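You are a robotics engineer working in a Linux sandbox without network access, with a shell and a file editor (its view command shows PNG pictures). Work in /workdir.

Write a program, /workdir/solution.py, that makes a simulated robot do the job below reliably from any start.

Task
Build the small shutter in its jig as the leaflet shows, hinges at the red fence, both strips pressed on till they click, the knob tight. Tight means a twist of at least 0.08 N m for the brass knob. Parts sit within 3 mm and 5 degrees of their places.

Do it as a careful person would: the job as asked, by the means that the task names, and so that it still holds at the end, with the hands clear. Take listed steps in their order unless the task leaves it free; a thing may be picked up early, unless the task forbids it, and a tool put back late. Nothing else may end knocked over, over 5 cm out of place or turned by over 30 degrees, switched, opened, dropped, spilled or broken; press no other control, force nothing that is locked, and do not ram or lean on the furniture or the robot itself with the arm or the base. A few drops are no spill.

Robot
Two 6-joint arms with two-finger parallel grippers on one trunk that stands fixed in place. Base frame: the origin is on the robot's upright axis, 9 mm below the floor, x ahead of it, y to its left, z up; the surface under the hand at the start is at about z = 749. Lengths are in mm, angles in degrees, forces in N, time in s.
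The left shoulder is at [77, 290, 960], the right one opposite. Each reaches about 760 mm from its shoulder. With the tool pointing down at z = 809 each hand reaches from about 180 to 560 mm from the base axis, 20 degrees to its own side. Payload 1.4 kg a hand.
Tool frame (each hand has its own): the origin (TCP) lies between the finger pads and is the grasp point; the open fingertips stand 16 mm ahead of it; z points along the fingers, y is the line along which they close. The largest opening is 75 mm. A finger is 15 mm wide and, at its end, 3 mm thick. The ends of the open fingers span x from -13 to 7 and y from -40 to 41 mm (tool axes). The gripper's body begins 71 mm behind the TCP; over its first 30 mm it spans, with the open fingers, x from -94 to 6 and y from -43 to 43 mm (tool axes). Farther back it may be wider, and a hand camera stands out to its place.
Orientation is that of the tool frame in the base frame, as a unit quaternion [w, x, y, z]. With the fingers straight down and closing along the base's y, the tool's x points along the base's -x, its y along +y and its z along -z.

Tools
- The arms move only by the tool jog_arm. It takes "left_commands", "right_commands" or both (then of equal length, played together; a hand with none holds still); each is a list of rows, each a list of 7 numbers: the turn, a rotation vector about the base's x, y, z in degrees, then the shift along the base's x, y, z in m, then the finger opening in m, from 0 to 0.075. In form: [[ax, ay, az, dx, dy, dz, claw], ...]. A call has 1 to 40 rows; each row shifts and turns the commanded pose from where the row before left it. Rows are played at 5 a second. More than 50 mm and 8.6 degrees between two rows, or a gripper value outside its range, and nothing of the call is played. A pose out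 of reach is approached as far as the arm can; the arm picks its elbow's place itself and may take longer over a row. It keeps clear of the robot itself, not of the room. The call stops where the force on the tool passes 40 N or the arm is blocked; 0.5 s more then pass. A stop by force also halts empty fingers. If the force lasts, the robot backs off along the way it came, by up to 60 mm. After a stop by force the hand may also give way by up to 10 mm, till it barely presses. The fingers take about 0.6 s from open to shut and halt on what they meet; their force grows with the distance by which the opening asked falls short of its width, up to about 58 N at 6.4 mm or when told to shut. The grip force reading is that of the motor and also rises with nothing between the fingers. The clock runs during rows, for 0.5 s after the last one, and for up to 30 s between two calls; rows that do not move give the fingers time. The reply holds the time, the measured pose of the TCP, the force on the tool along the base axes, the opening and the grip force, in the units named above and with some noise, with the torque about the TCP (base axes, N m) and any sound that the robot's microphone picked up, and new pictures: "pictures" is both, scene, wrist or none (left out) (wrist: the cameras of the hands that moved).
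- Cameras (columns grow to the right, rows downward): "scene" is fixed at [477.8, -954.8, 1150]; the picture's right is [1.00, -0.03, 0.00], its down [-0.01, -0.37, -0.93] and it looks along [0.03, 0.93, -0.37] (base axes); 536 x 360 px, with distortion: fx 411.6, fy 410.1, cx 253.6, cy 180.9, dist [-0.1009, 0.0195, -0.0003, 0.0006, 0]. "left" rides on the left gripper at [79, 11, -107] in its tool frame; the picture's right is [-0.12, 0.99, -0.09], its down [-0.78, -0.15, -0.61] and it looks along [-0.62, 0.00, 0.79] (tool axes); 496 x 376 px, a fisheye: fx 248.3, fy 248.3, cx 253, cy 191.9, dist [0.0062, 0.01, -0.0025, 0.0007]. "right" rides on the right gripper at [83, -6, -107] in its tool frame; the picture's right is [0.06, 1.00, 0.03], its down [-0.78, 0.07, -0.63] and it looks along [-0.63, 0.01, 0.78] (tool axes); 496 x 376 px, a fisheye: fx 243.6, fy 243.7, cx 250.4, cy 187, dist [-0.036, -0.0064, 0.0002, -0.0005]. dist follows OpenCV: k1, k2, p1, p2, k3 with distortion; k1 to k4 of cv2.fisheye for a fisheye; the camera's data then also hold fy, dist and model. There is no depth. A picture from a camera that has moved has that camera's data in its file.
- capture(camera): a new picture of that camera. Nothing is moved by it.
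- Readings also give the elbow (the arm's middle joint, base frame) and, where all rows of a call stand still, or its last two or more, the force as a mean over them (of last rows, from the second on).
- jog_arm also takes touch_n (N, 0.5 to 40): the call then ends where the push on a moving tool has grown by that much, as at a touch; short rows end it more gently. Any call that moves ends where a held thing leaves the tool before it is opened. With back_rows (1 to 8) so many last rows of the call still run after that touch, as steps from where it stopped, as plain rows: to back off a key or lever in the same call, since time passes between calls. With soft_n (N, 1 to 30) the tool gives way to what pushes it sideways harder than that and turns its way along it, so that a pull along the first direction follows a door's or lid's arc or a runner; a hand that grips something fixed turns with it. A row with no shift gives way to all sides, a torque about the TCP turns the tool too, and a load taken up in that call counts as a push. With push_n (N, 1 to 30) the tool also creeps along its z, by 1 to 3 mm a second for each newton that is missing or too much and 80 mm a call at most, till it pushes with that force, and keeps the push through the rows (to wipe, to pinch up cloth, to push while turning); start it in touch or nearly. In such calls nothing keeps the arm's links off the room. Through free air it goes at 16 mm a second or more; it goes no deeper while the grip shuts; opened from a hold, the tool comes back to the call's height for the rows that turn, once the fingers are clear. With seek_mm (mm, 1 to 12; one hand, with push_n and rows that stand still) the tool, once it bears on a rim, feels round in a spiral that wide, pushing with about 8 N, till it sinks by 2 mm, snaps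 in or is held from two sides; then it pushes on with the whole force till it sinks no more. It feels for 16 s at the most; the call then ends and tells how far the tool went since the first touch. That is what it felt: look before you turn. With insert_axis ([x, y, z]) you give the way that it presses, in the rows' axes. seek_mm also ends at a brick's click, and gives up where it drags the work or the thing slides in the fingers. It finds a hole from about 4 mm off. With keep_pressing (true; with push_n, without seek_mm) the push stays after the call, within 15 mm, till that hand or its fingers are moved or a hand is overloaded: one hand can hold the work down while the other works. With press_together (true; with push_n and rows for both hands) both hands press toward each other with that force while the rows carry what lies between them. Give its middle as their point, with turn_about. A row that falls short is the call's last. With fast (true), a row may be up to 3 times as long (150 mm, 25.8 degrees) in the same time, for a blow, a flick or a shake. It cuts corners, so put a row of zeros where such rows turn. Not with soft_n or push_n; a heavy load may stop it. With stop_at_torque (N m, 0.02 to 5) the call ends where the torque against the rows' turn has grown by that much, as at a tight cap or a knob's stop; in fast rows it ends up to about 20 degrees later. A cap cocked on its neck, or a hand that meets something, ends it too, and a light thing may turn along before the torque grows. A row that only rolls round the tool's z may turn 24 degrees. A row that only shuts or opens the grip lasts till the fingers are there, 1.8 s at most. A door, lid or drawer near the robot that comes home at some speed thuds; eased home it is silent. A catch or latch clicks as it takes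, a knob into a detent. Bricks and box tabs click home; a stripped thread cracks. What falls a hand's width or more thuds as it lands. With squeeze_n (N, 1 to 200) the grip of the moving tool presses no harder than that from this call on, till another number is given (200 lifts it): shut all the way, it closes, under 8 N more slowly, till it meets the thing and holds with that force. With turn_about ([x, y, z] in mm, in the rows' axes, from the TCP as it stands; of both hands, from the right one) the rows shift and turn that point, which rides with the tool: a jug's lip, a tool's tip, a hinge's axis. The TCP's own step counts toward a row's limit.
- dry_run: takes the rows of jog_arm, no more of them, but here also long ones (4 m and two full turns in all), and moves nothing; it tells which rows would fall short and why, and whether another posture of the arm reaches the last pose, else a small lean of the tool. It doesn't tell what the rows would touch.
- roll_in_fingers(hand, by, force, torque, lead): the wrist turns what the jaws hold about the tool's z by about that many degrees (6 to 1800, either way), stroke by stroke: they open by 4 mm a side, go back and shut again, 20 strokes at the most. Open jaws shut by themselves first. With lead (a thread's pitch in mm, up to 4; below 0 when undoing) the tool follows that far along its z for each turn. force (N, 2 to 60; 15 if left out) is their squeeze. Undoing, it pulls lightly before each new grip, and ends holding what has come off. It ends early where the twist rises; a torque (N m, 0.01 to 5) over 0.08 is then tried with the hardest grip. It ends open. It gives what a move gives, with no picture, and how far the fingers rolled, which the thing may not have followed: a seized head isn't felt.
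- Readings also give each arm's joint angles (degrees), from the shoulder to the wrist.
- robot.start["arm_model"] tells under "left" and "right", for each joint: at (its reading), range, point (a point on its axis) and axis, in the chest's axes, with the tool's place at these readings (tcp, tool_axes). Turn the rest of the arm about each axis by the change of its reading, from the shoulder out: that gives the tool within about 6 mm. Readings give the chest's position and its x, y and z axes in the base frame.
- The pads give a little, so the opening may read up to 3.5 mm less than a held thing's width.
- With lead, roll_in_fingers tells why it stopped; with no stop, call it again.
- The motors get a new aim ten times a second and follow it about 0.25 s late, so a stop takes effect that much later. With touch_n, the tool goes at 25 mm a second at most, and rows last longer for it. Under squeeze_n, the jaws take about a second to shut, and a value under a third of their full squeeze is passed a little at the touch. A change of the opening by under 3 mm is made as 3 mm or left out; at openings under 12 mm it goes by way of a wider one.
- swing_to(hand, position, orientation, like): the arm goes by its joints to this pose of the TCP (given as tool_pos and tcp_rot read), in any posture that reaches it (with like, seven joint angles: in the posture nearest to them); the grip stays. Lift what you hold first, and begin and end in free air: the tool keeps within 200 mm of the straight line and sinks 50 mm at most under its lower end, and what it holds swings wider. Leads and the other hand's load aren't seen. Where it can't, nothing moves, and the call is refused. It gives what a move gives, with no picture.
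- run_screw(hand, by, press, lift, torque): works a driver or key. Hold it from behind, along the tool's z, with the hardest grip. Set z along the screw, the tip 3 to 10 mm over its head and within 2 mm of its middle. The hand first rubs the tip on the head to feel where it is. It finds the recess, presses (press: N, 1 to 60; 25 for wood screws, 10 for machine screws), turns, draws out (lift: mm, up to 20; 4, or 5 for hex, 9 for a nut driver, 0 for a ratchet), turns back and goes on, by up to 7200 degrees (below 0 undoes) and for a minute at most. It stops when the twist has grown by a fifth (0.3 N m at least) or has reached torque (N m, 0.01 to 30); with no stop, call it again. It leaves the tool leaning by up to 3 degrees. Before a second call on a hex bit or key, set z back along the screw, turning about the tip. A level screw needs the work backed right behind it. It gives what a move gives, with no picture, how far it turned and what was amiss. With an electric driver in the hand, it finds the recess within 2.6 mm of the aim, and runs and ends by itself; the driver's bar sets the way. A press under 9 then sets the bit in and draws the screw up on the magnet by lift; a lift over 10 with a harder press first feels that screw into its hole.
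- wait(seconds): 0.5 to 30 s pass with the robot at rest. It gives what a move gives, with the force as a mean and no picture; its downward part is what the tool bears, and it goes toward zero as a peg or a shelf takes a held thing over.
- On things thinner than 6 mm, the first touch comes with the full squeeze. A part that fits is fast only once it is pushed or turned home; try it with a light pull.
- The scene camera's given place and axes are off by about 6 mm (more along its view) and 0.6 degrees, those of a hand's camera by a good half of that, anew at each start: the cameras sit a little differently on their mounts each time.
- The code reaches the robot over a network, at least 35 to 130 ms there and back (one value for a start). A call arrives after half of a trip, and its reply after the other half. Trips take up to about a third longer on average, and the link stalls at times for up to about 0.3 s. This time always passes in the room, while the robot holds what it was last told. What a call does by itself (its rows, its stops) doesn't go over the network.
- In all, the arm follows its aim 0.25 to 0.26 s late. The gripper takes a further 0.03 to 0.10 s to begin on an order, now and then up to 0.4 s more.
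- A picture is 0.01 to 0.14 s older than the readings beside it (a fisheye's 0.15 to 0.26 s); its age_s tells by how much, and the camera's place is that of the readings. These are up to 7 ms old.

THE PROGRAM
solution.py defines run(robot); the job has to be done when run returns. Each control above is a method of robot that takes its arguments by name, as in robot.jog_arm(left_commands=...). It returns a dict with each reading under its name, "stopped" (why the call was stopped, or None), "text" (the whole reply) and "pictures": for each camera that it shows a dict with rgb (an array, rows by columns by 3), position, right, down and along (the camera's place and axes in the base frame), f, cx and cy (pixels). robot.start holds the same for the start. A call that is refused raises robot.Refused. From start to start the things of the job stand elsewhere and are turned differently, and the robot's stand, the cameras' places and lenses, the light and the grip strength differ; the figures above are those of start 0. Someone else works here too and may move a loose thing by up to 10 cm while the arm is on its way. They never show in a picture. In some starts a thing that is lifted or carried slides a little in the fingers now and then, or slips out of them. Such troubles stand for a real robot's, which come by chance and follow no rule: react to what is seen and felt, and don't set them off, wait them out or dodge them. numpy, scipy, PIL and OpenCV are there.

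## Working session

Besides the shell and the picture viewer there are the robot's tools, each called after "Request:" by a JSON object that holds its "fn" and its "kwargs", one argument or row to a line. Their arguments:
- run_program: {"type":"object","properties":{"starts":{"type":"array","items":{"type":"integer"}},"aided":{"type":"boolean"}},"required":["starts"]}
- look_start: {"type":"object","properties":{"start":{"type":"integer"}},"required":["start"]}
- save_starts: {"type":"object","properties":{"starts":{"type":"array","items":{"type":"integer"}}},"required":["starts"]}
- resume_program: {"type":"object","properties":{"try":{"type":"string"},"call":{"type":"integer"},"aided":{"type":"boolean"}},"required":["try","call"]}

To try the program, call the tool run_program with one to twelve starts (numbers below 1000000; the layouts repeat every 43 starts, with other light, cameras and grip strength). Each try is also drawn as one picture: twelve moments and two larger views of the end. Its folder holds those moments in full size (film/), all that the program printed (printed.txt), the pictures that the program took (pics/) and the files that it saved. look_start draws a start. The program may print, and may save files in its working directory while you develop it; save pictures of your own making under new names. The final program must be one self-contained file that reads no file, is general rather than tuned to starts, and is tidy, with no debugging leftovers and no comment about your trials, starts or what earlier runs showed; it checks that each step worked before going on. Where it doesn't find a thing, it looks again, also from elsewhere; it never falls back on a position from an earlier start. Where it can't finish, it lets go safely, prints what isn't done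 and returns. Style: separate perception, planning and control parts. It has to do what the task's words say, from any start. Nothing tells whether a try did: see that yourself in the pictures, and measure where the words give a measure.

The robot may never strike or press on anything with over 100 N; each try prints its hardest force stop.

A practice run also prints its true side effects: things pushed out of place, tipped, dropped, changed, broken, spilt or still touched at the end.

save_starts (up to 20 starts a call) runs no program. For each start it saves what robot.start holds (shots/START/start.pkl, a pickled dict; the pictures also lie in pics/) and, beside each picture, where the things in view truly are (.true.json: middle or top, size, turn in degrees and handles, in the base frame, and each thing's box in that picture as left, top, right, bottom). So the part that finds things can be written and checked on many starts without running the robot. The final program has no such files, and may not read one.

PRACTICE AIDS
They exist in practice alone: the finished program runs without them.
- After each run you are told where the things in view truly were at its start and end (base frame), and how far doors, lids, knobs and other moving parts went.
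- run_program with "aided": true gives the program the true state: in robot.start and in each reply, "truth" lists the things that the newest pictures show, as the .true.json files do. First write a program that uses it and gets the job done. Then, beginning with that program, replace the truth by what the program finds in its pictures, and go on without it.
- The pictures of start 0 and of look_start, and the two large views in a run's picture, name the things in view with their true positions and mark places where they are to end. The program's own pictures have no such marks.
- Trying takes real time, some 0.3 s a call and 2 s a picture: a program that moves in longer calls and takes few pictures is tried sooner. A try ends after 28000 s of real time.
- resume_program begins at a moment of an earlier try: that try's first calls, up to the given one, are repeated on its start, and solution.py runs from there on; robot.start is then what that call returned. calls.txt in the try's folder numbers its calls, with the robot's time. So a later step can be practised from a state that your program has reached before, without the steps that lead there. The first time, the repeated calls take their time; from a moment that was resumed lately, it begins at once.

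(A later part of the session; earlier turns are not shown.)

```bash
cd /workdir && cat src/e_transfer.py src/f_control.py
```

```text
def symmetries(kind):
    """The turns in its own frame after which a part looks the same."""
    if kind == 'knob':
        return turn('z', np.arange(0, 360, 15))
    return np.array([np.eye(4), turn('z', 180), turn('x', 180), turn('y', 180)])[:1 if 'stile' in kind else 4]


def rolled(half, lean):
    """How a bar of this half size moves in its own frame as it is rolled over a lower edge."""
    y, z = np.sign(lean) * (2.5 - half[1]), 2.5 - half[2]
    return shift(0, y, z) @ turn('x', lean) @ shift(0, -y, -z)


def upper_face(pose):
    """The quarter turns about its length that bring a part's z nearest to straight up."""
    return turn('x', -90 * round(np.degrees(np.arctan2(pose[2, 1], pose[2, 2])) / 90))


class Seat:
    """A part's place in the jig. The part goes in against its own z and is guided over the given depth.

    It may come in rolled about its length by one of the leans, and then falls level when it is let go.
    """

    def __init__(self, scene, name, kind, pose, depth, leans=(0,)):
        self.scene, self.name, self.kind, self.depth, self.leans = scene, name, kind, depth, np.array(leans)
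        self.nominal, self.thing = shift(z=JIG_FLOOR) @ pose, None

    @property
    def local(self):
        return shift(*self.nominal[:3, 3] * (self.scene.scale - 1)) @ self.nominal

    @property
    def pose(self):
        return self.scene.jig.pose @ self.local

    @property
    def resting(self):
        """The part's pose in the jig before it is fastened."""
        return self.local @ shift(z=KNOB_THREAD * (self.kind == 'knob'))

    def way_in(self, lean):
        """The part's poses against the seat, from where it is lined up to where it is let go."""
        leaning = rolled(SHAPES[self.kind].half, lean)
        if self.kind != 'slat':
            return [shift(z=self.depth + 7) @ leaning, inv(self.local) @ self.resting @ leaning]
        last = 13 + abs(lean) / 4
        one_end_first = (-3.5, 42, 5), (-3.5, 29, 5), (4.5, 28, 5), (4.5, last + 1, 2), (0, last, 0)
        return [turn('x', SLOT_LEAN - SLAT_LEAN) @ shift(x, 0, z) @ leaning @ turn('y', pitch)
                for x, z, pitch in one_end_first]


def leaflet_steps(scene):
    """The seats in the leaflet's order: stiles, rails, right-hand slats, left-hand slats, strips, knob."""
    across, slat_height, sides = turn('z', 90), 16.1, np.linspace(-1, 1, 7)
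    slat_xs = SLOT_MOUTHS[::-1] - (STILE_TOP - slat_height) * np.tan(np.radians(SLOT_LEAN))
    return [
        *[Seat(scene, kind, kind, shift(0, y, STILE_TOP / 2), JIG_RIM - JIG_FLOOR, 9 * sides)
          for kind, y in (('hinged stile', STILE_Y), ('studded stile', -STILE_Y))],
        *[Seat(scene, side + ' cross rail', 'cross rail', shift(x, 0, LAP_TOP + 7.55) @ across, DOWEL_TOP - LAP_TOP)
          for side, x in (('right', DOWEL_X), ('left', -DOWEL_X))],
        *[Seat(scene, 'slat %d from the right' % (k + 1), 'slat', shift(x, 0, slat_height) @ turn('y', SLAT_LEAN) @ across,
               28, range(-28, 5, 4)) for k, x in enumerate(slat_xs)],
        *[Seat(scene, kind, kind, shift(0, y, STILE_TOP + 3.5), top - STILE_TOP, 7.5 * sides)
          for kind, y, top in (('two-hole strip', STILE_Y, DOWEL_TOP), ('three-hole strip', -STILE_Y, STUD_TOP))],
        Seat(scene, 'knob', 'knob', shift(0, -STILE_Y, STILE_TOP + 20), STUD_TOP - STILE_TOP - 7),
    ]


class Grasps:
    """The ways to hold a thing: tool poses in its frame, the direction of each back from the thing, and their cost."""
    TILTS = (-30, -20, -10, 0, 10, 20, 30, 38, 44)

    def __init__(self, thing):
        half = thing.half
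        if thing.kind == 'knob':
            grid = [0], np.arange(0, 360, 15), self.TILTS + (47, 50), [0]
        else:
            grid = (0, 90, 180, 270), (0, 180), self.TILTS, np.array([0, .15, -.15, .3, -.3, .5, -.5, .7, -.7, .85, -.85])
        face, heading, self.tilt, self.along = (values.ravel() for values in np.meshgrid(*grid))
        on_side = face % 180 > 0
        self.width, height = 2 * np.where(on_side, half[2], half[1]), 2 * np.where(on_side, half[1], half[2])
        self.depth = np.interp(height, (5, 7, 15, 28, 30), (4.3, 6.5, 11.5, 15, 16.5))
        tip = height / 2 - self.depth + 5.7 * np.abs(np.sin(np.radians(self.tilt)))
        self.pose = (turn('x', face) @ shift(self.along * half[0], 0, tip) @ turn('z', heading)
                     @ turn('y', 180 - self.tilt) @ shift(z=-FINGERTIP))
        if thing.kind == 'knob':
            self.pose = shift(z=half[2] - 5) @ turn('z', heading) @ turn('y', 180 - self.tilt) @ shift(z=7 - FINGERTIP)
        self.way = turn('x', face)[:, :3, 2]
        self.cost = (self.tilt / 25) ** 2 + (self.along / (0.25 if 'stile' in thing.kind else 0.6)) ** 2
        self.cost[np.abs(self.along) * half[0] > 120] = np.inf

    def adopt(self, grasp):
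        """Replaces the grasp that is most like the given one by it, and tells its number."""
        number = (norm((self.pose - grasp).swapaxes(1, 2)) @ [30, 90, 30, 1]).argmin()
        self.pose[number], self.cost[number] = grasp, 0
        return number


class Hold:
    """One hand's grasp of a thing at one pose, with the opening at which the fingers come and go."""

    def __init__(self, hand, pose, grasps, number, rise, which=0):
        self.hand, self.pose, self.rise, self.which = hand, pose, rise, which
        self.grasp, self.way = grasps.pose[number], grasps.way[number]
        self.width, self.depth, self.opening = grasps.width[number], grasps.depth[number], grasps.width[number] + 22

    def tool(self, pose, back=0.0):
        """The tool's pose, this far back from the grasp, if the thing has the given pose."""
        return pose @ shift(*self.way * back) @ self.grasp


def posture_cost(tool, poses):
    """Grows as the joints near their limits and the elbow comes straight."""
    joints = tool.roughly_for(poses)
    room = np.fmin(joint_room(joints), (joints[..., 2] - 27) / 2)
    return np.where(room > 3.5, 7 / room.clip(3.5, 25), np.inf)


def cheapest(costs):
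    """The index of the least of the costs, or None if all are endless."""
    index = np.unravel_index(np.argmin(costs), np.shape(costs))
    return index if np.isfinite(np.asarray(costs)[index]) else None


class Station:
    """What it costs one hand to hold a thing at some poses by each grasp. Room is tested only when asked for."""

    def __init__(self, scene, hand, thing, grasps, poses, rise, costs):
        self.hand, self.thing, self.grasps, self.poses, self.rise, self.holds = hand, thing, grasps, poses, rise, {}
        self.space = Space(scene, hand, [thing], alone=True)
        ways = np.einsum('pij,nj->pni', poses[:, :3, :3], grasps.way)
        self.cost = np.where(ways[..., 2] > 0.65, costs, np.inf)
        which, number = np.nonzero(np.isfinite(self.cost))
        low = poses[which] @ grasps.pose[number]
        self.cost[which, number] += np.maximum(posture_cost(self.space.tool, low),
                                               posture_cost(self.space.tool, shift(*ways[which, number].T * rise) @ low))

    def tested(self, number, which=None):
        """The hold if its room was tested before; else it is tested now, which may raise its cost."""
        which = self.cost[:, number].argmin() if which is None else which
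        if (which, number) in self.holds:
            return self.holds[which, number]
        hold = self.holds[which, number] = Hold(self.hand, self.poses[which], self.grasps, number, self.rise, which)
        tool, costs = self.space.tool, {}
        joints = tool.joints_for(hold.tool(hold.pose))
        for play in (11, 7, 4):
            room = self.space.room(joints, hold.width + 2 * play, 5, floor=False)
            costs[play] = 2 / play + 2 / room if room > 1 else np.inf
            if room >= 5:
                break
        play = min(costs, key=costs.get)
        hold.opening = hold.width + 2 * play
        palm = Body(PALM, hold.tool(hold.pose))
        clear = palm.room(Body(*self.thing.body(hold.pose)), 6) >= 6 and palm.low[2] > self.space.floor + 10
        self.cost[which, number] += costs[play] - 0.58 if clear else np.inf
        return None


class Transfer:
    """Plans the next move that takes a thing toward its seat.

    A move has a hold to take the thing with and one to put it with. If it doesn't end in the seat, it ends on a
    stopover, from where another grasp goes on. A move may pass the thing from hand to hand on its way.
    """
    RISE, DETOUR_COST, FAR_COST = 32.0, 4.0, 40.0
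    TAKING_LEAN = {'stile': 15, 'rail': 12, 'strip': 5, 'slat': 0, 'knob': 0}

    def __init__(self, scene, thing, seat):
        self.scene, self.thing, self.seat, self.grasps = scene, thing, seat, Grasps(thing)
        self.takes = self.in_hand() if thing.held else self.at_rest()
        alike, grasps = symmetries(thing.kind), self.grasps
        ways = [seat.way_in(lean) for lean in seat.leans]
        costs = 2 * (seat.leans / np.abs(seat.leans).max(initial=1)).repeat(len(alike))[:, None] ** 2
        costs = costs + grasps.cost + (grasps.along / 0.4) ** 2
        costs[:, (grasps.tilt != 0) & (thing.kind == 'knob')] = np.inf
        self.puts = self.stations(np.vstack([seat.pose @ way[-1] @ alike for way in ways]),
                                  norm((ways[0][0] - ways[0][-1])[:3, 3]) + 4, [costs] * 2)

    def stations(self, poses, rise, costs):
        return [Station(self.scene, hand, self.thing, self.grasps, poses, rise, cost) for hand, cost in zip(HANDS, costs)]

    def at_rest(self):
        """A lying part can be taken by fingers that lean a little; it rolls up to them as they shut."""
        thing, face = self.thing, upper_face(self.thing.pose)
        most = self.TAKING_LEAN[thing.kind.split()[-1]]
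        shares = np.linspace(-1, 1, 7) if most else np.zeros(1)
        poses = thing.pose @ face @ rolled(np.abs(thing.half @ face[:3, :3]), most * shares) @ inv(face)
        return self.stations(poses, self.RISE, [self.grasps.cost + 3 * shares[:, None] ** 2] * 2)

    def in_hand(self):
        thing = self.thing
        number, stations = self.grasps.adopt(inv(thing.local)), self.stations(thing.pose[None], 0, [np.inf] * 2)
        station = stations[HANDS.index(thing.parent.hand)]
        station.cost[0, number], station.holds[0, number] = 0, Hold(station.hand, thing.pose, self.grasps, number, 0)
        return stations

    def best(self):
        moves = [self.direct()]
        detours = [self.hand_to_hand, self.by_stopover][::1 if self.thing.kind == 'slat' else -1]
        for detour, too_dear in zip(detours, (self.DETOUR_COST + 3, self.FAR_COST)):
            if all(move.cost > too_dear for move in filter(None, moves)):
                moves.append(detour())
        return min(filter(None, moves), key=lambda move: move.cost, default=None)

    def move(self, cost, take, put, passing=None, seated=True):
        return SimpleNamespace(thing=self.thing, cost=cost, take=take, put=put, passing=passing, seated=seated)

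    def direct(self):
        while True:
            costs = np.array([take.cost.min(0) + put.cost.min(0) for take, put in zip(self.takes, self.puts)])
            if not cheapest(costs):
                return None
            side, number = cheapest(costs)
            take, put = self.takes[side].tested(number), self.puts[side].tested(number)
            if take and put:
                return self.move(costs.min(), take, put)

    def stopovers(self):
        """Poses in which the thing would lie free on the bench among the kit, or across the empty jig."""
        scene, thing = self.scene, self.thing
        others = [other for other in scene.known() if other is not thing]
        back, cell = inv(scene.jig.pose), 4.0

        def cells(points):
            return np.int32(points[..., :2] / cell + 250).clip(0, 499)

        free = np.zeros((500, 500), np.uint8)
        cv2.fillConvexPoly(free, cv2.convexHull(cells(scene.bench)), 1)
        for other in others:
            cv2.fillConvexPoly(free, cv2.convexHull(cells(apply(back @ other.body()[1], other.shape.points))), 0)
        x, y, heading = (values.ravel() for values in np.meshgrid(
            np.arange(-500, 501, 20), np.arange(-160, 300, 20), np.arange(0, 360, 15)))
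        flat = inv(upper_face(thing.pose))
        spots = shift(x, y, np.abs(flat[2, :3]) @ thing.half) @ turn('z', heading)
        spine = (spots @ shift(np.linspace(-1, 1, 13) * (thing.half[0] - 10))[:, None])[..., :3, 3]
        room = cv2.distanceTransform(free, cv2.DIST_L2, 5).T[tuple(cells(spine).T)].min(1) * cell
        poses = spots[room > 30] @ flat
        if thing.half[0] > 130 and all(other.parent is not scene.jig or other.kind in FITTINGS for other in others):
            across = (np.abs(x) <= 80) & (y == 0) & (np.abs(heading % 180 - 90) <= 30)
            on_rim = shift(z=JIG_RIM * scene.scale) @ spots[across] @ flat
            space = Space(scene, HANDS[0], [thing, scene.jig], alone=True)
            clear = [space.room_for([Body(*thing.body(scene.jig.pose @ pose))], 12) >= 12 for pose in on_rim]
            poses = np.vstack([poses, on_rim[clear]])
        return scene.jig.pose @ poses[np.random.default_rng(0).permutation(len(poses))[:1500]]

    def by_stopover(self):
        poses = self.stopovers()
        if not len(poses):
            return None
        downs = self.stations(poses, self.RISE, [np.where(take.cost.min(0) < np.inf, 0, np.inf) for take in self.takes])
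        ups = self.stations(poses, self.RISE + 12, [np.where(put.cost.min(0) < np.inf, 0, np.inf) for put in self.puts])
        unlike = (poses[:, None] - self.seat.pose @ symmetries(self.thing.kind)).swapaxes(2, 3)
        far = self.FAR_COST + (norm(unlike) ** 2 @ [5, 0, 0, 1e-4]).min(1)
        while True:
            first = np.hstack([take.cost.min(0) + down.cost for take, down in zip(self.takes, downs)])
            second = np.hstack([2 * up.cost + put.cost.min(0) for up, put in zip(ups, self.puts)])
            costs = first.min(1) + np.minimum(second.min(1), far)
            if not cheapest(costs):
                return None
            which = costs.argmin()
            side, number = divmod(first[which].argmin(), len(self.grasps.cost))
            holds = [self.takes[side].tested(number), downs[side].tested(number, which)]
            if cheapest(second[which]):
                side, number = divmod(second[which].argmin(), len(self.grasps.cost))
                holds += [ups[side].tested(number, which), self.puts[side].tested(number)]
            if all(holds):
                return self.move(costs.min() + self.DETOUR_COST, *holds[:2], seated=False)

    def hand_to_hand(self):
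        grasps, meeting = self.grasps, Meeting(self.scene, self.thing, self.grasps)
        apart = np.abs(grasps.along[:, None] - grasps.along) * self.thing.half[0]
        fitting = np.where((apart > 48) & (grasps.way @ grasps.way.T < 0.5), self.DETOUR_COST, np.inf)
        pairs = np.array([fitting, fitting])
        for _ in range(600):
            costs = pairs + [take.cost.min(0)[:, None] + put.cost.min(0) for take, put in zip(self.takes, self.puts[::-1])]
            if not cheapest(costs):
                break
            side, first, second = cheapest(costs)
            take, put = self.takes[side].tested(first), self.puts[1 - side].tested(second)
            if take and put:
                passing = meeting.holds((take.hand, first), (put.hand, second))
                if passing:
                    return self.move(costs.min(), take, put, passing)
                pairs[side, first, second] = np.inf
        return None


class Meeting:
    """Finds poses in the air at which both hands can hold a thing."""
    APPROACH = 45.0

    def __init__(self, scene, thing, grasps):
        self.scene, self.grasps, self.costs, random = scene, grasps, {}, np.random.default_rng(0)
        self.poses = scene.table.pose @ shift(*random.uniform((260, -130, 110), (470, 130, 260), (20000, 3)).T)
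        self.poses[:, :3, :3] = Rotation.from_quat(random.normal(size=(len(self.poses), 4))).as_matrix()
        self.spaces = {hand: Space(scene, hand, [thing], alone=True) for hand in HANDS}
        self.thing = thing

    def cost(self, hand, number):
        if (hand, number) not in self.costs:
            grasps = [shift(*self.grasps.way[number] * back) @ self.grasps.pose[number] for back in (0, self.APPROACH)]
            self.costs[hand, number] = sum(posture_cost(self.scene.tools[hand], self.poses @ grasp) for grasp in grasps)
        return self.costs[hand, number]

    def holds(self, *sides):
        """Holds for two sides, each a hand and the number of its grasp, or None."""
        hands = [[Body(*body) for body in hand_bodies(self.grasps.pose[number], self.grasps.width[number] + 22)]
                 for _, number in sides]
        if any(one.room(two, 32) < 32 for one, two in itertools.product(*hands)):
            return None
        costs = sum(self.cost(*side) for side in sides) + self.poses[:, 2, 3] / 300
        for pose in self.poses[np.argsort(costs)[:min(20, np.isfinite(costs).sum())]]:
            holds = [Hold(hand, pose, self.grasps, number, self.APPROACH) for hand, number in sides]
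            tools = [self.scene.tools[hold.hand] for hold in holds]
            arms = [padded_arm(tool.frames_at(tool.joints_for(hold.tool(pose))), hold.opening)
                    for tool, hold in zip(tools, holds)]
            if (all(one.room(two, 32) >= 32 for one, two in itertools.product(*arms))
                    and all(self.spaces[hold.hand].room_for(arm + [Body(*self.thing.body(pose))], 30) >= 30
                            for hold, arm in zip(holds, arms))):
                return holds
        return None


def plan_drag(scene, thing):
    """For a part beyond grasping: a hand, its pose against the part with the fingertips on top, and a shift."""
    random, count = np.random.default_rng(0), 4000
    face = upper_face(thing.pose)
    top = thing.pose @ face @ shift(random.uniform(-0.5, 0.5, count) * thing.half[0], 0, np.abs(thing.half @ face[:3, 2]))
    hand = min(HANDS, key=lambda hand: norm(thing.pose[:3, 3] - SHOULDER[hand]))
    away = (thing.pose[:3, 3] - SHOULDER[hand]) * [1, 1, 0]
    outward = np.degrees(np.arctan2(away[1], away[0]))
    heading, tilt, roll, course, length = random.uniform((-25, 30, -100, -70, 30), (25, 64, 100, 70, 170), (count, 5)).T
    tools = (shift(*top[:, :3, 3].T) @ shift(z=3) @ turn('z', outward + heading) @ turn('y', 180 - tilt)
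             @ turn('z', roll) @ shift(z=-FINGERTIP))
    pulls = -length[:, None] * turn('z', outward + course)[:, :3, 0]
    space = Space(scene, hand, [thing], alone=True)
    costs = sum(posture_cost(space.tool, shift(*pulls.T * share) @ shift(z=rise) @ tools)
                for share in (0, 1) for rise in (-15, 30)) + norm(away + pulls).clip(450) / 15 + tilt / 40

    def free(tool, pull):
        palm = Body(PALM, tool)
        return (palm.low[2] > space.floor + 14 and palm.room(Body(*thing.body()), 8) >= 8
                and all(space.room_for([Body(*thing.body(moved @ thing.pose))], 8, floor=False) >= 8
                        and space.room(space.tool.joints_for(moved @ tool), 0, 8, floor=False) >= 8
                        for moved in shift(*np.outer(pull, np.linspace(1, 0.1, 7)))))

    for k in np.argsort(costs)[:np.isfinite(costs).sum()]:
        if free(tools[k], pulls[k]):
            return SimpleNamespace(thing=thing, hand=hand, touch=inv(thing.pose) @ tools[k], pull=pulls[k], cost=costs[k])
    return None


# ======================================================================================================================
# Control: moving soft arms with sticky joints
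# ======================================================================================================================

LAG = np.array([0.3, 0.85, 0.5, 0.25, 0.38, 0.36])
SHAKE = LAG * [1, 1, -1, 1, 1, 1]
STIFFNESS = np.radians([80, 80, 80, 11, 11, 11])
FADING = np.linspace(1.8, 0.6, 8) * (-1) ** np.arange(8)


class Trouble(Exception):
    """A step didn't work out; the job looks again and tries anew."""


class Lost(Trouble):
    """A thing isn't where it was believed to be."""

    def __init__(self, thing):
        super().__init__("the %s isn't where it should be" % thing.kind)
        self.thing = thing


class Arm:
    """Moves one arm. Its aim is the posture that it would come to rest in if its joints had no friction."""

    def __init__(self, robot, scene, hand):
        self.robot, self.scene, self.hand, self.tool = robot, scene, hand, scene.tools[hand]
        self.aim, self.opening, self.reply = self.tool.joints, OPEN, robot.start

    def take(self, reply):
        self.reply = reply
        for hand, tool in self.scene.tools.items():
            tool.follow(read_joints(hand, reply), reply[hand + '_finger_gap'])

    def rows(self, postures):
        """Rows for jog_arm that lead through the postures, each with the posture that it ends in."""
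        rows, last = [], self.aim
        for joints in postures:
            before, after = forward(self.hand, last), forward(self.hand, joints)
            step = np.r_[to_twist(after @ inv(before))[3:], (after - before)[:3, 3] / 1000]
            parts = int(max(norm(step[:3]) / 8.3, norm(step[3:]) / 0.048)) + 1
            row = [*map(float, step / parts), float(self.opening / 1000)]
            rows += [(row, reached) for reached in np.linspace(last, joints, parts + 1)[1:]]
            last = joints
        return rows

    def play(self, postures, opening=None, **options):
        """Commands the postures one after the other. Tells whether the arm went through them all."""
        self.opening = self.opening if opening is None else min(opening, OPEN)
        rows = self.rows(postures)
        for first in range(0, len(rows), 40):
            commands, reached = zip(*rows[first:first + 40])
            self.take(self.robot.jog_arm(**{self.hand + '_commands': list(commands)}, **options))
            self.aim = reached[-1]
            if self.reply['stopped'] or any('out of reach' in key for key in self.reply):
                trace('stopped', self.hand, self.reply['stopped'], {k: v for k, v in self.reply.items() if 'reach' in k})
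                self.aim = self.tool.joints
                return False
        return True

    def travel(self, route, opening=None):
        """Follows a route through free air and waits till the arm is at rest."""
        if route is None:
            raise Trouble('no free way for the %s arm' % self.hand)
        stops = [self.aim, *route]
        postures = [joints for pair in zip(stops, stops[1:]) for joints in between(self.hand, *pair, 32, 7)]
        if not self.play(postures + postures[-1:] * 2, opening):
            raise Trouble('the %s arm was stopped on its way' % self.hand)
        self.aim = np.clip(self.aim, self.tool.joints - LAG - 1.2, self.tool.joints + LAG + 1.2)

    def shake(self, goal, opening=None):
        """Moves to a posture and shakes the joints loose there with a fading to and fro."""
        shaken = [goal + SHAKE * share for share in FADING]
        if not self.play(between(self.hand, self.aim, goal, 12, 5) + shaken + [goal], opening):
            raise Trouble('the %s arm met something' % self.hand)

    def settle(self, pose, sideways=1.0, upward=3.0, opening=None):
        """Brings the tool to a pose in free air, within the tolerances if it can, and learns from what it misses by."""
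        goal = self.reaching(pose)
        wanted = forward(self.hand, goal)
        for gain in (0.45, 0.35, 0.3, 0.3):
            self.shake(goal, opening)
            self.aim = goal + gain * (self.tool.joints - goal)
            reached = forward(self.hand, self.tool.joints)
            off, turned = (reached - wanted)[:3, 3], to_twist(reached @ inv(wanted))[5]
            trace('settle', self.hand, goal[2].round(), off, turned)
            if norm([*off[:2], 2 * turned]) < sideways and abs(off[2]) < upward:
                return

    def reaching(self, pose, slack=1.5):
        joints = self.tool.joints_for(pose)
        if joint_room(joints) < -slack:
            raise Trouble('out of reach of the %s arm' % self.hand)
        return joints

    def strain(self, joints, force):
        """How far past a posture the joints have to be told to go for the fingertips to press with a force in N."""
        frames = joint_frames(self.hand, joints)
        rates = (adjoint(shift(*-apply(frames[6], [0, 0, FINGERTIP]))) @ joint_twists(frames))[:3]
        return np.degrees(rates.T @ force) / 1000 / STIFFNESS

    def glide(self, *poses, stride=3.0, force=(0, 0, 0)):
        """Moves the tool straight through the poses, its joints kept loose and commanded ahead of their lag."""
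        postures, last = [], self.tool.joints
        for start, pose in zip((self.tool.pose, *poses), poses):
            way, goal = to_twist(inv(start) @ pose), self.reaching(pose)
            count = int(max(norm(way[:3]), 2 * norm(way[3:])) / stride) + 2
            ahead, last = LAG * np.clip((goal - last) / 0.25, -1, 1), goal
            postures += [self.reaching(start @ from_twist(way * share), 6) + 0.5 * ahead
                         for share in np.sin(np.linspace(0, np.pi / 2, count + 1)[1:]) ** 2]
        postures = [joints + 0.7 * SHAKE * (-1) ** k for k, joints in enumerate(postures + [last + 0.3 * ahead] * 2)]
        return self.play([joints + self.strain(joints, force) for joints in postures + [last]])

    def push(self, force, rows=4):
        """Leans on what the hand or its load touches with a force in N, and lets up again. Gives the force read."""
        rest = self.tool.joints
        strain, rising = self.strain(rest, force), np.linspace(0, 1, int(norm(force) / 3) + 2)[1:]
        self.play([rest + strain * share for share in rising] + [rest + strain + SHAKE * (-1) ** k for k in range(rows)]
                  + [rest + strain])
        felt = np.array(self.reply[self.hand + '_contact_force'])
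        trace('pushed', force, felt, self.tool.joints - rest)
        self.play(list(np.linspace(self.aim, self.tool.joints, len(rising) // 2 + 2)[1:]))
        return felt

    def grip(self, opening):
        self.play([self.aim] * 2, opening)
        return self.tool.gap

    def look(self):
        tools = self.scene.tools.items()
        return View(self.hand, self.robot.capture(camera=self.hand)['pictures'][self.hand],
                    {hand: tool.joints for hand, tool in tools}, {hand: tool.gap for hand, tool in tools})
```

```bash
cd /workdir && cat src/g_survey.py src/h_handling.py; cat tools/devhooks.py tools/dev.py tools/build.py tools/ed.py
```

```text
# ======================================================================================================================
# The job: getting to know the bench, then part after part
# ======================================================================================================================


class Survey:
    """Moves the cameras about till the things that aren't known are found."""

    def __init__(self, scene, arms, start):
        self.scene, self.arms, self.finder = scene, arms, Finder(scene)
        joints = {hand: tool.joints for hand, tool in scene.tools.items()}
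        self.views = [View(hand, start['pictures'][hand], joints, dict.fromkeys(HANDS, OPEN)) for hand in HANDS]
        for view in self.views:
            scene.calibrate_mount(view)
        self.lookouts = {hand: Lookout(scene, hand) for hand in HANDS}

    def look_from(self, hand, route):
        if route:
            self.arms[hand].travel(route, OPEN)
            self.views.append(self.arms[hand].look())
        return bool(route)

    def resume(self):
        """Returns the belief about the arms from older views to the present."""
        self.scene.enter(self.views[-1])

    def park(self, hand):
        """Takes an arm out of the other's way."""
        space, arm = Space(self.scene, hand), self.arms[hand]
        for inward in (-40, -25, -10, 0):
            joints = posture(hand, inward, 270, 970)
            if space.room(joints, enough=40) >= 40 or not inward:
                if np.abs(joints - arm.tool.joints).max() > 3:
                    arm.travel(space.route(joints))
                return

    def first_look(self):
        """Finds the jig and the leaflet from high postures close to the trunk."""
        scene, leaflet = self.scene, self.scene.all('leaflet')[0]
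        for inward, reach, height in ((0, 300, 985), (28, 320, 985), (15, 240, 985), (30, 260, 960), (12, 350, 965)):
            for hand in sorted(HANDS, key=lambda hand: abs(scene.tools[hand].pose[1, 3])):
                if self.look_from(hand, Space(scene, hand).route(posture(hand, inward, reach, height))):
                    scene.calibrate_mount(self.views[-1])
            if inward:
                before = scene.save()
                self.finder.jig(self.views)
                if scene.jig.found:
                    for view in self.views:
                        scene.track(view, [scene.jig])
                    self.finder.leaflet(self.views)
                if leaflet.found:
                    return self.resume()
                scene.restore(before)
        raise Trouble("the jig and the leaflet weren't found")

    def cover(self, points, wanted, most):
        """Takes new views, with whichever hand is nearer, till each of the points was seen well enough."""
        seen, places = np.zeros(len(points)), []
        for _ in range(most):
            lacking = (wanted - seen).clip(0)
            if lacking.mean() < 0.1 * wanted:
                break
            side = np.average(np.tanh(points[:, 1] / 100), weights=lacking)
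            for hand in HANDS[::1 if side > 0 else -1]:
                lookout = self.lookouts[hand]
                if self.look_from(hand, lookout.route(points, lacking, places)):
                    camera = self.scene.cameras[hand].pose
                    seen += lookout.worth(camera[None], points)[0]
                    places.append(camera[:3, 3])
                    break

    def bench(self):
        """Points on the part of the bench where the kit is laid out."""
        x, y = np.meshgrid(np.arange(-560, 561, 56.0), np.arange(-130, 300, 52.0))
        points = apply(self.scene.jig.pose, np.c_[x.ravel(), y.ravel(), 0 * x.ravel() + 20])
        return points[self.finder.unexplained(points)]

    def find_kit(self):
        scene, finder = self.scene, self.finder
        self.first_look()
        for most in (10, 6, 6):
            first = len(self.views)
            self.cover(self.bench(), 1.3, most)
            for view in self.views[first:]:
                scene.track(view, [scene.jig])
            finder.leaflet(self.views)
            for _ in range(2):
                parts = [thing for thing in scene.all('stile', 'strip', 'rail') if not thing.found]
                if parts:
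                    finder.parts(self.views, parts)
                if any(thing.found for thing in parts):
                    for view in self.views:
                        scene.track(view, [thing for thing in parts + [scene.jig] if thing.found])
            if not scene.all('rack')[0].found:
                finder.rack(self.views)
            if not scene.all('knob')[0].found:
                finder.knob(self.views)
            finder.rest()
            self.resume()
            missing = {thing.kind for thing in scene.things if not thing.found}
            trace('!survey', len(self.views), missing)
            if not missing:
                break
        scene.mark_bench()


LYING, PUSHED = [1.0, 1.0, 0.15, 0.1, 0.05, 0.4], [7, 7, 0.15, 0.1, 0.05, 3]
STEADY, SLIPPED = [0.15, 0.03, 0.15, 0.1, 0.15, 0.03], [4, 0.03, 3, 0.3, 4, 0.03]
SEATED, ASKEW = [0.4, 0.3, 0.2, 0.3, 0.1, 0.1], [3, 3, 5, 5, 3, 2]


def level_frame(pose):
    """A frame at a pose whose z points up and whose x lies under the pose's own."""
    return shift(*pose[:3, 3]) @ turn('z', np.degrees(np.arctan2(pose[1, 0], pose[0, 0])))


def end_offsets(thing, pose):
    """How far the two lower ends of a part are from where they would be at a pose, along that pose's axes."""
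    ends = np.array([[-1, 0, -1], [1, 0, -1]]) * thing.half * [thing.kind != 'knob', 1, 1]
    return apply(inv(pose) @ thing.pose, ends) - ends


class Watch:
    """Looks at the thing being handled."""

    def __init__(self, scene, arms, survey):
        self.scene, self.arms, self.survey, self.places = scene, arms, survey, []

    def post(self, hand, thing, poses, postures=()):
        """Brings a hand to a new place from where it sees a thing at the poses, past the other arm in the postures."""
        spine = np.outer([-1, -0.9, -0.5, 0, 0.5, 0.9, 1], [thing.half[0] + 8, 0, 0])
        points = np.vstack([apply(pose, spine) for pose in poses])
        route = self.survey.lookouts[hand].route(points, unlike=self.places, others=postures)
        if route:
            self.arms[hand].travel(route, OPEN)
            self.places.append(self.scene.cameras[hand].pose[:3, 3])
        return [hand] if route else []

    def views(self, hands, but):
        """New views, tied to the jig and to what sits in it."""
        scene, views = self.scene, [self.arms[hand].look() for hand in hands]
        fixed = [thing for thing in scene.known() if thing.parent is scene.jig and thing.kind not in FITTINGS]
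        for view in views:
            matches = scene.track(view, [scene.jig] + [thing for thing in fixed if thing is not but])
            trace('fixed', view.hand, ' '.join('%d/%d' % (m.seen, m.total) for m in matches.values()))
        return views

    def decide(self, views, thing, beliefs):
        """Fits saved beliefs about a thing to the views; keeps the first unless a later one is clearly better."""
        scene, best = self.scene, None
        for belief in beliefs:
            scene.restore(belief)
            was = thing.local
            match = sum((scene.track(view, [thing])[thing] for view in views), Match())
            trace('sight', thing.kind, match.counts.round(), to_twist(inv(was) @ thing.local))
            if not best or match.score > best[0].score + 3 + 0.06 * match.total:
                best = match, scene.save()
        scene.restore(best[1])
        return best[0]

    def sight(self, thing, hands):
        """Looks whether a thing is where it is believed to be, or near it."""
        views, beliefs = self.views(hands, thing), []
        for spread in (STEADY, SLIPPED) if thing.held else (LYING, PUSHED):
            self.scene.loosen(thing, spread, thing.parent.pose if thing.held else level_frame(thing.pose))
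            beliefs.append(self.scene.save())
        return self.decide(views, thing, beliefs)

    def sits(self, thing, seat, hands):
        """Looks whether a part that was let go has come to sit in its seat."""
        scene, views = self.scene, self.views(hands, thing)
        scene.loosen(thing, ASKEW)
        stuck = scene.save()
        scene.put(thing, scene.jig, seat.resting, SEATED)
        match = self.decide(views, thing, [scene.save(), stuck])
        trace('!sits', seat.name, match.counts.round(), end_offsets(thing, scene.jig.pose @ seat.resting).ravel().round(1))
        return match.share > 0.45 and np.abs(end_offsets(thing, scene.jig.pose @ seat.resting)).max() < 2.5


class Handling:
    """Takes, carries and puts things, with a look before and after each move."""

    def __init__(self, scene, arms, survey):
        self.scene, self.arms, self.survey, self.watch = scene, arms, survey, Watch(scene, arms, survey)

    def hover(self, hand, poses, opening=None):
        """Travels to the first of the tool poses that the arm can take freely, or else to the last."""
        arm, space = self.arms[hand], Space(self.scene, hand)
        for pose in poses:
            joints = arm.tool.joints_for(pose)
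            if joint_room(joints) > 1 and space.room(joints, opening, 8) >= 8:
                break
        arm.travel(space.route(arm.reaching(pose), opening), opening)

    def confirm(self, thing, hand):
        match = self.watch.sight(thing, [hand])
        if match.share < 0.5 and match.total > 8:
            raise Lost(thing)

    def feel(self, thing, hold):
        """Checks by the opening of the fingers that they have the thing."""
        gap = self.scene.tools[hold.hand].gap
        if not max(hold.width - 4.5 - 9 * (thing.kind == 'knob'), 1.5) < gap < hold.width + 2.5:
            trace('!gap', gap, hold.width)
            raise Lost(thing)

    def take(self, thing, hold):
        arm, leaning = self.arms[hold.hand], inv(thing.pose) @ hold.pose

        def tool(back=0.0):
            return thing.pose @ shift(*hold.way * back) @ leaning @ hold.grasp

        def short():
            return (inv(thing.pose) @ (arm.tool.pose - tool()))[:3, 3] @ hold.way

        self.survey.park(OTHER[hold.hand])
        self.hover(hold.hand, map(tool, (90, 60, hold.rise)), OPEN)
        self.confirm(thing, hold.hand)
        arm.settle(tool(hold.depth + 14), 2.5, 4, hold.opening)
        self.confirm(thing, hold.hand)
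        arm.settle(tool(hold.depth + 9), 1.5)
        arm.glide(tool())
        trace('down', short(), to_twist(inv(tool()) @ arm.tool.pose))
        if 0.7 + 0.15 * hold.depth < abs(short()) < 9:
            arm.settle(tool(), 2.5, 0.7 + 0.15 * hold.depth)
        if short() > 0.6 * hold.depth:
            trace('!short', short())
            raise Lost(thing)
        arm.grip(0)
        trace('gripped', arm.tool.gap, hold.width, to_twist(inv(tool()) @ arm.tool.pose))
        self.feel(thing, hold)
        rise = thing.pose[:3, :3] @ hold.way * hold.rise
        self.clasp(thing, hold, tool())
        arm.glide(shift(*rise) @ arm.tool.pose, stride=8)
        self.feel(thing, hold)

    def clasp(self, thing, hold, aimed):
        """Takes in that the fingers have shut on a thing, which centres it and turns it parallel to the pads."""
        scene, tool = self.scene, self.scene.tools[hold.hand]
        lean = norm(to_twist(inv(hold.tool(thing.pose)) @ aimed)[3:])
        scene.attach(thing, tool)
        thing.local = from_twist(to_twist(inv(tool.pose) @ aimed) * [1, 0, 1, 0, 1, 0]) @ inv(hold.grasp)
        scene.loosen(thing, [0.5, 0.4, 0.5 + lean / 8, 0.3, 0.7, 0.3], tool.pose)
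        scene.loosen(thing, [0, 0, 0, 0.8 + lean / 4, 0, 0])

    def let_go(self, thing, hold, clear=14):
        arm = self.arms[hold.hand]
        arm.grip(hold.opening)
        arm.glide(shift(*thing.pose[:3, :3] @ hold.way * (hold.depth + clear)) @ arm.tool.pose, stride=8)

    def pass_on(self, thing, giving, taking):
        giver, taker = self.arms[giving.hand], self.arms[taking.hand]
        self.survey.park(taking.hand)
        self.hover(giving.hand, [giving.tool(giving.pose)])
        giver.settle(giving.tool(giving.pose), 5, 5)
        self.hover(taking.hand, [taking.tool(thing.pose, Meeting.APPROACH)], taking.opening)
        self.feel(thing, giving)
        self.watch.sight(thing, [taking.hand, giving.hand])
        taker.settle(taking.tool(thing.pose, 30), 3)
        taker.glide(taking.tool(thing.pose), stride=5)
        taker.grip(0)
        trace('taken', taker.tool.gap, to_twist(inv(taking.tool(thing.pose)) @ taker.tool.pose))
        if abs(taker.tool.gap + 1 - taking.width) > 2.5:
            self.let_go(thing, taking, 30)
            raise Trouble('the %s was not passed on' % thing.kind)
        self.clasp(thing, taking, taking.tool(thing.pose))
        self.let_go(thing, giving, 30)
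        self.scene.loosen(thing, [2, 0, 2, 0, 1.5, 0], taker.tool.pose)
        self.survey.park(giving.hand)
        self.feel(thing, taking)

    def set_down(self, thing, hold):
        scene, arm = self.scene, self.arms[hold.hand]
        self.survey.park(OTHER[hold.hand])
        self.hover(hold.hand, [hold.tool(hold.pose, back) for back in (50, hold.rise)])
        self.feel(thing, hold)
        self.watch.sight(thing, [hold.hand])
        self.feel(thing, hold)
        arm.settle(shift(z=14) @ hold.pose @ inv(thing.local), 2.5)
        arm.glide(shift(z=-2) @ hold.pose @ inv(thing.local))
        trace('set down', to_twist(inv(hold.pose) @ thing.pose))
        scene.put(thing, scene.table, inv(scene.table.pose) @ hold.pose, np.zeros(6))
        scene.loosen(thing, [3, 3, 0.3, 0.1, 0.1, 1.5], level_frame(thing.pose))
        self.let_go(thing, hold)

    def drag(self, thing, plan):
        """Draws a part nearer with the fingertips on top of it."""
        arm = self.arms[plan.hand]
        self.survey.park(OTHER[plan.hand])
        self.hover(plan.hand, [shift(z=rise) @ thing.pose @ plan.touch for rise in (80, 50, 30)], 0)
        self.confirm(thing, plan.hand)
        arm.settle(shift(z=18) @ thing.pose @ plan.touch, 3)
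        self.confirm(thing, plan.hand)
        touch, force = thing.pose @ plan.touch, np.array([0, 0, -4.0])
        arm.glide(touch)
        arm.glide(touch, force=force)
        arm.glide(shift(*plan.pull) @ touch, stride=6, force=force + 2 * unit(plan.pull))
        pulled = (arm.tool.pose - touch)[:3, 3]
        trace('!dragged', plan.pull, pulled, arm.reply[plan.hand + '_contact_force'])
        thing.local = shift(*pulled[:2]) @ thing.local
        self.scene.loosen(thing, PUSHED, level_frame(thing.pose))
        arm.glide(shift(z=30) @ arm.tool.pose, stride=8)

    def line_up(self, thing, hold, seat, step, eyes):
        """Brings a held part to a pose against its seat."""
        for _ in range(4):
            self.arms[hold.hand].settle(seat.pose @ step @ inv(thing.local), 1.2)
            self.feel(thing, hold)
            self.watch.sight(thing, eyes)
            error = norm(end_offsets(thing, seat.pose @ step) * [1, 1, 0.2]).max()
            trace('lined', error, end_offsets(thing, seat.pose @ step).ravel(), self.scene.spread(thing, self.scene.jig))
            if error < 1.5:
                return
        if error > 3.5:
            raise Trouble('the %s could not be lined up' % seat.name)

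    def insert(self, thing, hold, seat):
        scene, arm, alike = self.scene, self.arms[hold.hand], symmetries(thing.kind)
        lean, turned = divmod(hold.which, len(alike))
        way = seat.way_in(seat.leans[lean])
        scene.relabel(thing, inv(alike[turned]))
        hold.way = np.array([0, 0, 1])
        self.survey.park(OTHER[hold.hand])
        self.hover(hold.hand, [seat.pose @ way[0] @ shift(z=back) @ inv(thing.local) for back in (25, 12, 0)])
        self.feel(thing, hold)
        lowest = arm.reaching(seat.pose @ way[-1] @ inv(thing.local))
        eyes = self.watch.post(OTHER[hold.hand], thing, [thing.pose, seat.pose], [lowest]) + [hold.hand]
        self.watch.sight(thing, eyes)
        self.line_up(thing, hold, seat, way[0], eyes)
        arm.glide(*[seat.pose @ step @ inv(thing.local) for step in way[1:]])
        for past in (2, 5):
            trace('inserted', end_offsets(thing, seat.pose @ way[-1]).ravel())
            if end_offsets(thing, seat.pose @ way[-1])[:, 2].max() > 2:
                arm.shake(arm.reaching(seat.pose @ shift(z=-past) @ way[-1] @ inv(thing.local)))
        self.watch.sight(thing, eyes)
        offsets = end_offsets(thing, seat.pose @ way[-1])
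        trace('!in', seat.name, hold.hand, seat.leans[lean], offsets.ravel().round(1))
        if offsets[:, 2].max() > 4.5:
            arm.glide(seat.pose @ way[0] @ inv(thing.local), stride=5)
            scene.loosen(thing, np.multiply(SLIPPED, 0.5), arm.tool.pose)
            raise Trouble("the %s didn't go in" % seat.name)
        scene.attach(thing, scene.table)
        self.let_go(thing, hold)
        self.hover(hold.hand, [shift(z=rise) @ arm.tool.pose for rise in (70, 45, 20, 0)], OPEN)
        if not self.watch.sits(thing, seat, eyes):
            raise Lost(thing)
        scene.attach(thing, scene.jig)
        scene.constrain(thing, scene.jig, seat.resting, SEATED)
        seat.thing = thing


# ---- dev only
import pickle as _pk, time as _time, traceback as _tb
np.set_printoptions(precision=2, suppress=True, linewidth=200)
_LOG = SimpleNamespace(lines=[], calls=[], shots=[], snaps={}, scene=None, t=0)
def _fmt(x):
    if isinstance(x, (float, np.floating)): return '%.2f' % x
    return str(x)
def trace(*a):
    s = '%d|%.0f ' % (len(_LOG.calls), _LOG.t) + ' '.join(map(_fmt, a))
    _LOG.lines.append(s)
    if str(a[0]).startswith('!'): print(s)
def snap(sc):
    ix = {id(n): k for k, n in enumerate(sc.nodes)}
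    nodes = []
    for n in sc.nodes:
        d = {k: v for k, v in vars(n).items() if k not in ('scene', 'parent', 'shape', 'cache', 'block', 'seat')}
        d['parent'] = ix.get(id(n.parent)); nodes.append(d)
    return dict(bench=sc.bench, scale=sc.scale, doubt=sc.doubt.astype(np.float32), nodes=nodes, leaflet=sc.all('leaflet')[0].shape.half[0], grey=dict(sc.grey))
class _Rec:
    def __init__(s, robot): s._r = robot; s.start = robot.start; s.Refused = robot.Refused
    def __getattr__(s, name):
        def call(**kw):
            if _LOG.calls and (_LOG.calls[-1][0] == 'capture' or name == 'capture'): _LOG.snaps[len(_LOG.calls)] = snap(_LOG.scene)
            r = getattr(s._r, name)(**kw)
            _LOG.t = r.get('time_s', _LOG.t)
            _LOG.calls.append((name, kw, {k: v for k, v in r.items() if k != 'pictures'}))
            odd = {k: v for k, v in r.items() if not k.startswith(('left_', 'right_', 'chest', 'time_s', 'text', 'pictures', 'truth')) and v and 'allow a turn' not in k}
            if odd: trace('reply', name, odd)
            if name == 'capture' and _LOG.scene is not None:
                _LOG.shots.append((len(_LOG.calls), kw['camera'], _LOG.snaps.get(len(_LOG.calls) - 1) or snap(_LOG.scene)))
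            return r
        return call
_scene_init = Scene.__init__
def _init(self, start):
    _scene_init(self, start); _LOG.scene = self; _LOG.start = start
Scene.__init__ = _init
_run = run
def run(robot):
    t0 = _time.process_time()
    try:
        _run(_Rec(robot))
    except Exception:
        trace('!crash', _tb.format_exc()[-900:])
    finally:
        print('calls', len(_LOG.calls), 'pics', len(_LOG.shots), 'cpu %.0f' % (_time.process_time() - t0))
        open('trace.txt', 'w').write('\n'.join(_LOG.lines) + '\n')
        _pk.dump(dict(start=_LOG.start, calls=_LOG.calls, shots=_LOG.shots, snaps=_LOG.snaps, end=snap(_LOG.scene)), open('log.pkl', 'wb'))

def revive(robot, name, call=None):
    d = _pk.load(open('/workdir/runs/%s/log.pkl' % name, 'rb')); sc = Scene(d['start'])
    d = d['end'] if call is None else d['snaps'][call] if 'snaps' in d else [x for x in d['shots'] if x[0] > call][0][2]
    sc.scale = d['scale']; sc.doubt = d['doubt'].astype(float); sc.grey = d['grey']
    for n, f in zip(sc.nodes, d['nodes']):
        vars(n).update(f); n.parent = None if f['parent'] is None else sc.nodes[f['parent']]
    sc.all('leaflet')[0].shape = leaflet_shape(d['leaflet'])
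    sc.bench = d.get('bench')
    if sc.bench is None: sc.mark_bench()
    arms = {hand: Arm(robot, sc, hand) for hand in HANDS}
    arms['left'].take(robot.start)
    for a in arms.values(): a.aim = a.tool.joints; a.opening = 0 if any(t.parent is a.tool for t in sc.things) else a.tool.gap
    keep, sc.calibrate_mount = sc.calibrate_mount, lambda v: None
    robot.start = dict(robot.start, pictures=_pk.load(open('/workdir/runs/%s/log.pkl' % name, 'rb'))['start']['pictures'])
    survey = Survey(sc, arms, robot.start); survey.views = []; sc.calibrate_mount = keep
    return sc, arms, survey
import os; os.environ["OPENBLAS_NUM_THREADS"]="1"
import sys,glob,pickle,time,os
sys.path.insert(0,'/workdir/tools')
for _f in sorted(glob.glob('/workdir/src/[a-x]_*.py')): exec(compile(open(_f).read(),_f,'exec'))
from mont import mont
np.set_printoptions(precision=2,suppress=True,linewidth=170)
def survey_views(path):
    log=pickle.load(open(path,'rb')); st=log[0][1]; V=[]
    def mk(h,r,p): return View(h,p,{k:read_joints(k,r) for k in HANDS},{k:r[k+'_finger_gap'] for k in HANDS})
    V=[mk(h,st,st['pictures'][h]) for h in HANDS]
    for e in log[1:]:
        if e[0]=='go': r=e[4]
        if e[0]=='shot': V.append(mk(e[1],r,e[4]['pictures'][e[1]]))
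    return st,V
def overlay(sc,v,things=None,k=2,text=''):
    sv=sc.save(); e=sc.outline(v,things or sc.known()); sc.restore(sv)
    im=cv2.resize(v.picture['rgb'][...,::-1],None,fx=k,fy=k,interpolation=cv2.INTER_CUBIC)
    cv2.drawContours(im,cv2.findContours(cv2.resize(v.clear,None,fx=k,fy=k),cv2.RETR_LIST,cv2.CHAIN_APPROX_SIMPLE)[0],-1,(255,0,255),1)
    if len(e.pixels):
        o,s=v.steps_across(e,e.pixels); ok=((np.abs(o)<1.1)&(s>0)).any(1)
        for p,g in zip(e.pixels,ok): cv2.circle(im,tuple(np.round(((p+.5)*k-.5)*4).astype(int)),5,(255,0,0) if g else (0,0,255),-1,cv2.LINE_AA,2)
    cv2.putText(im,text,(4,16),0,.55,(0,255,255),2)
    return im
def yaw(T): return np.degrees(np.arctan2(T[1,0],T[0,0]))
def rectify(sc,v,T,xr,yr,k=4,grid=10):
    a,b=np.meshgrid(np.arange(xr[0],xr[1],1/k),np.arange(yr[1],yr[0],-1/k)); cam=sc.enter(v)
    im=resample(np.ascontiguousarray(v.picture['rgb'][...,::-1]),sc.lenses[v.hand].project(apply(inv(cam)@T,np.dstack([a,b,0*a])*sc.scale)),cv2.INTER_CUBIC)
    for x in range(-1000,1000,grid):
        for y in range(-1000,1000,grid):
            i,j=int(round((yr[1]-y)*k)),int(round((x-xr[0])*k))
            if 0<=i<im.shape[0] and 0<=j<im.shape[1]:
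                big=x%(5*grid)==0 and y%(5*grid)==0; cv2.circle(im,(j,i),2 if big else 1,(0,0,255) if big else (255,0,0),-1)
                if big: cv2.putText(im,f'{x},{y}',(j+3,i-3),0,.4,(0,255,255))
    return im

def trace(*a): pass
def alltruth(s):
    log=pickle.load(open(f'/workdir/runs/010_start{s}/log.pkl','rb')); T={}
    for e in log:
        for t in e[-1].get('truth',[]): T[(t['name'],tuple(t['centre']))]=t
    return list(T.values())
import json
def unsnap(sc,d):
    sc.scale=d['scale']; sc.doubt=d['doubt'].astype(float); sc.grey=d['grey']; sc.bench=d.get('bench')
    for n,f in zip(sc.nodes,d['nodes']):
        vars(n).update(f); n.parent=None if f['parent'] is None else sc.nodes[f['parent']]
    sc.all('leaflet')[0].shape=leaflet_shape(d['leaflet']); return sc
class Run:
    def __init__(s,name):
        s.dir=sorted(glob.glob(f'/workdir/runs/*{name}'))[-1]; vars(s).update(pickle.load(open(s.dir+'/log.pkl','rb')))
    def scene(s,call=None):
        return unsnap(Scene(s.start), s.end if call is None else [x for x in s.shots if x[0]>=call][0][2])
    def after(s,call):
        return unsnap(Scene(s.start), s.snaps.get(call,s.end))
    def view(s,call):
        call,h,_=[x for x in s.shots if x[0]>=call][0]
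        r=[c[2] for c in s.calls[:call] if 'time_s' in c[2]]; r=r[-1] if r else s.start
        f=sorted(glob.glob(f'{s.dir}/pics/*.png'),key=lambda f:int(os.path.basename(f).split('_')[0]))[-len(s.shots):][[x[0] for x in s.shots].index(call)]; assert h in f; p=json.load(open(f[:-3]+'json')); p['rgb']=cv2.imread(f)[...,::-1].copy()
        v=View(h,p,{k:read_joints(k,r) for k in HANDS},{k:r[k+'_finger_gap'] for k in HANDS}); v.call=call; return v
    def views(s,a=0,b=1e9):
        V=[View(h,s.start['pictures'][h],{k:read_joints(k,s.start) for k in HANDS},dict.fromkeys(HANDS,75.)) for h in HANDS] if a==0 else []
        for v in V: v.call=0
        return V+[s.view(x[0]) for x in s.shots if a<=x[0]<=b]
"""build.py [exp.py|final]"""
import sys,glob,ast,re
src=''.join(open(f).read() for f in sorted(glob.glob('/workdir/src/[a-x]_*.py')))
arg=sys.argv[1] if len(sys.argv)>1 else None
if arg=='final':
    lines=src.split('\n'); drop=set()
    for n in ast.walk(ast.parse(src)):
        if isinstance(n,ast.Expr) and isinstance(n.value,ast.Call) and getattr(n.value.func,'id','')=='trace': drop|=set(range(n.lineno-1,n.end_lineno))
    src='\n'.join(l for k,l in enumerate(lines) if k not in drop)
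    assert 'trace' not in src
else:
    if arg: src+='\n\n'+open(arg).read()
    src+=open('/workdir/tools/devhooks.py').read()
compile(src,'solution.py','exec')
open('/workdir/solution.py','w').write(src); print(len(src.split('\n')),'lines')
import glob
def sub(f,a,b,n=1):
    p=glob.glob(f'/workdir/src/{f}_*.py')[0]; s=open(p).read(); assert s.count(a)>=1,('missing',a[:60]); assert n!=1 or s.count(a)==1,('multi',a[:60]); open(p,'w').write(s.replace(a,b))
def span(f,a,z,b):
    p=glob.glob(f'/workdir/src/{f}_*.py')[0]; s=open(p).read(); assert s.count(a)==1,('count',s.count(a),a); i=s.index(a); j=s.index(z,i+len(a)) if z else len(s); open(p,'w').write(s[:i]+b+s[j:])
```

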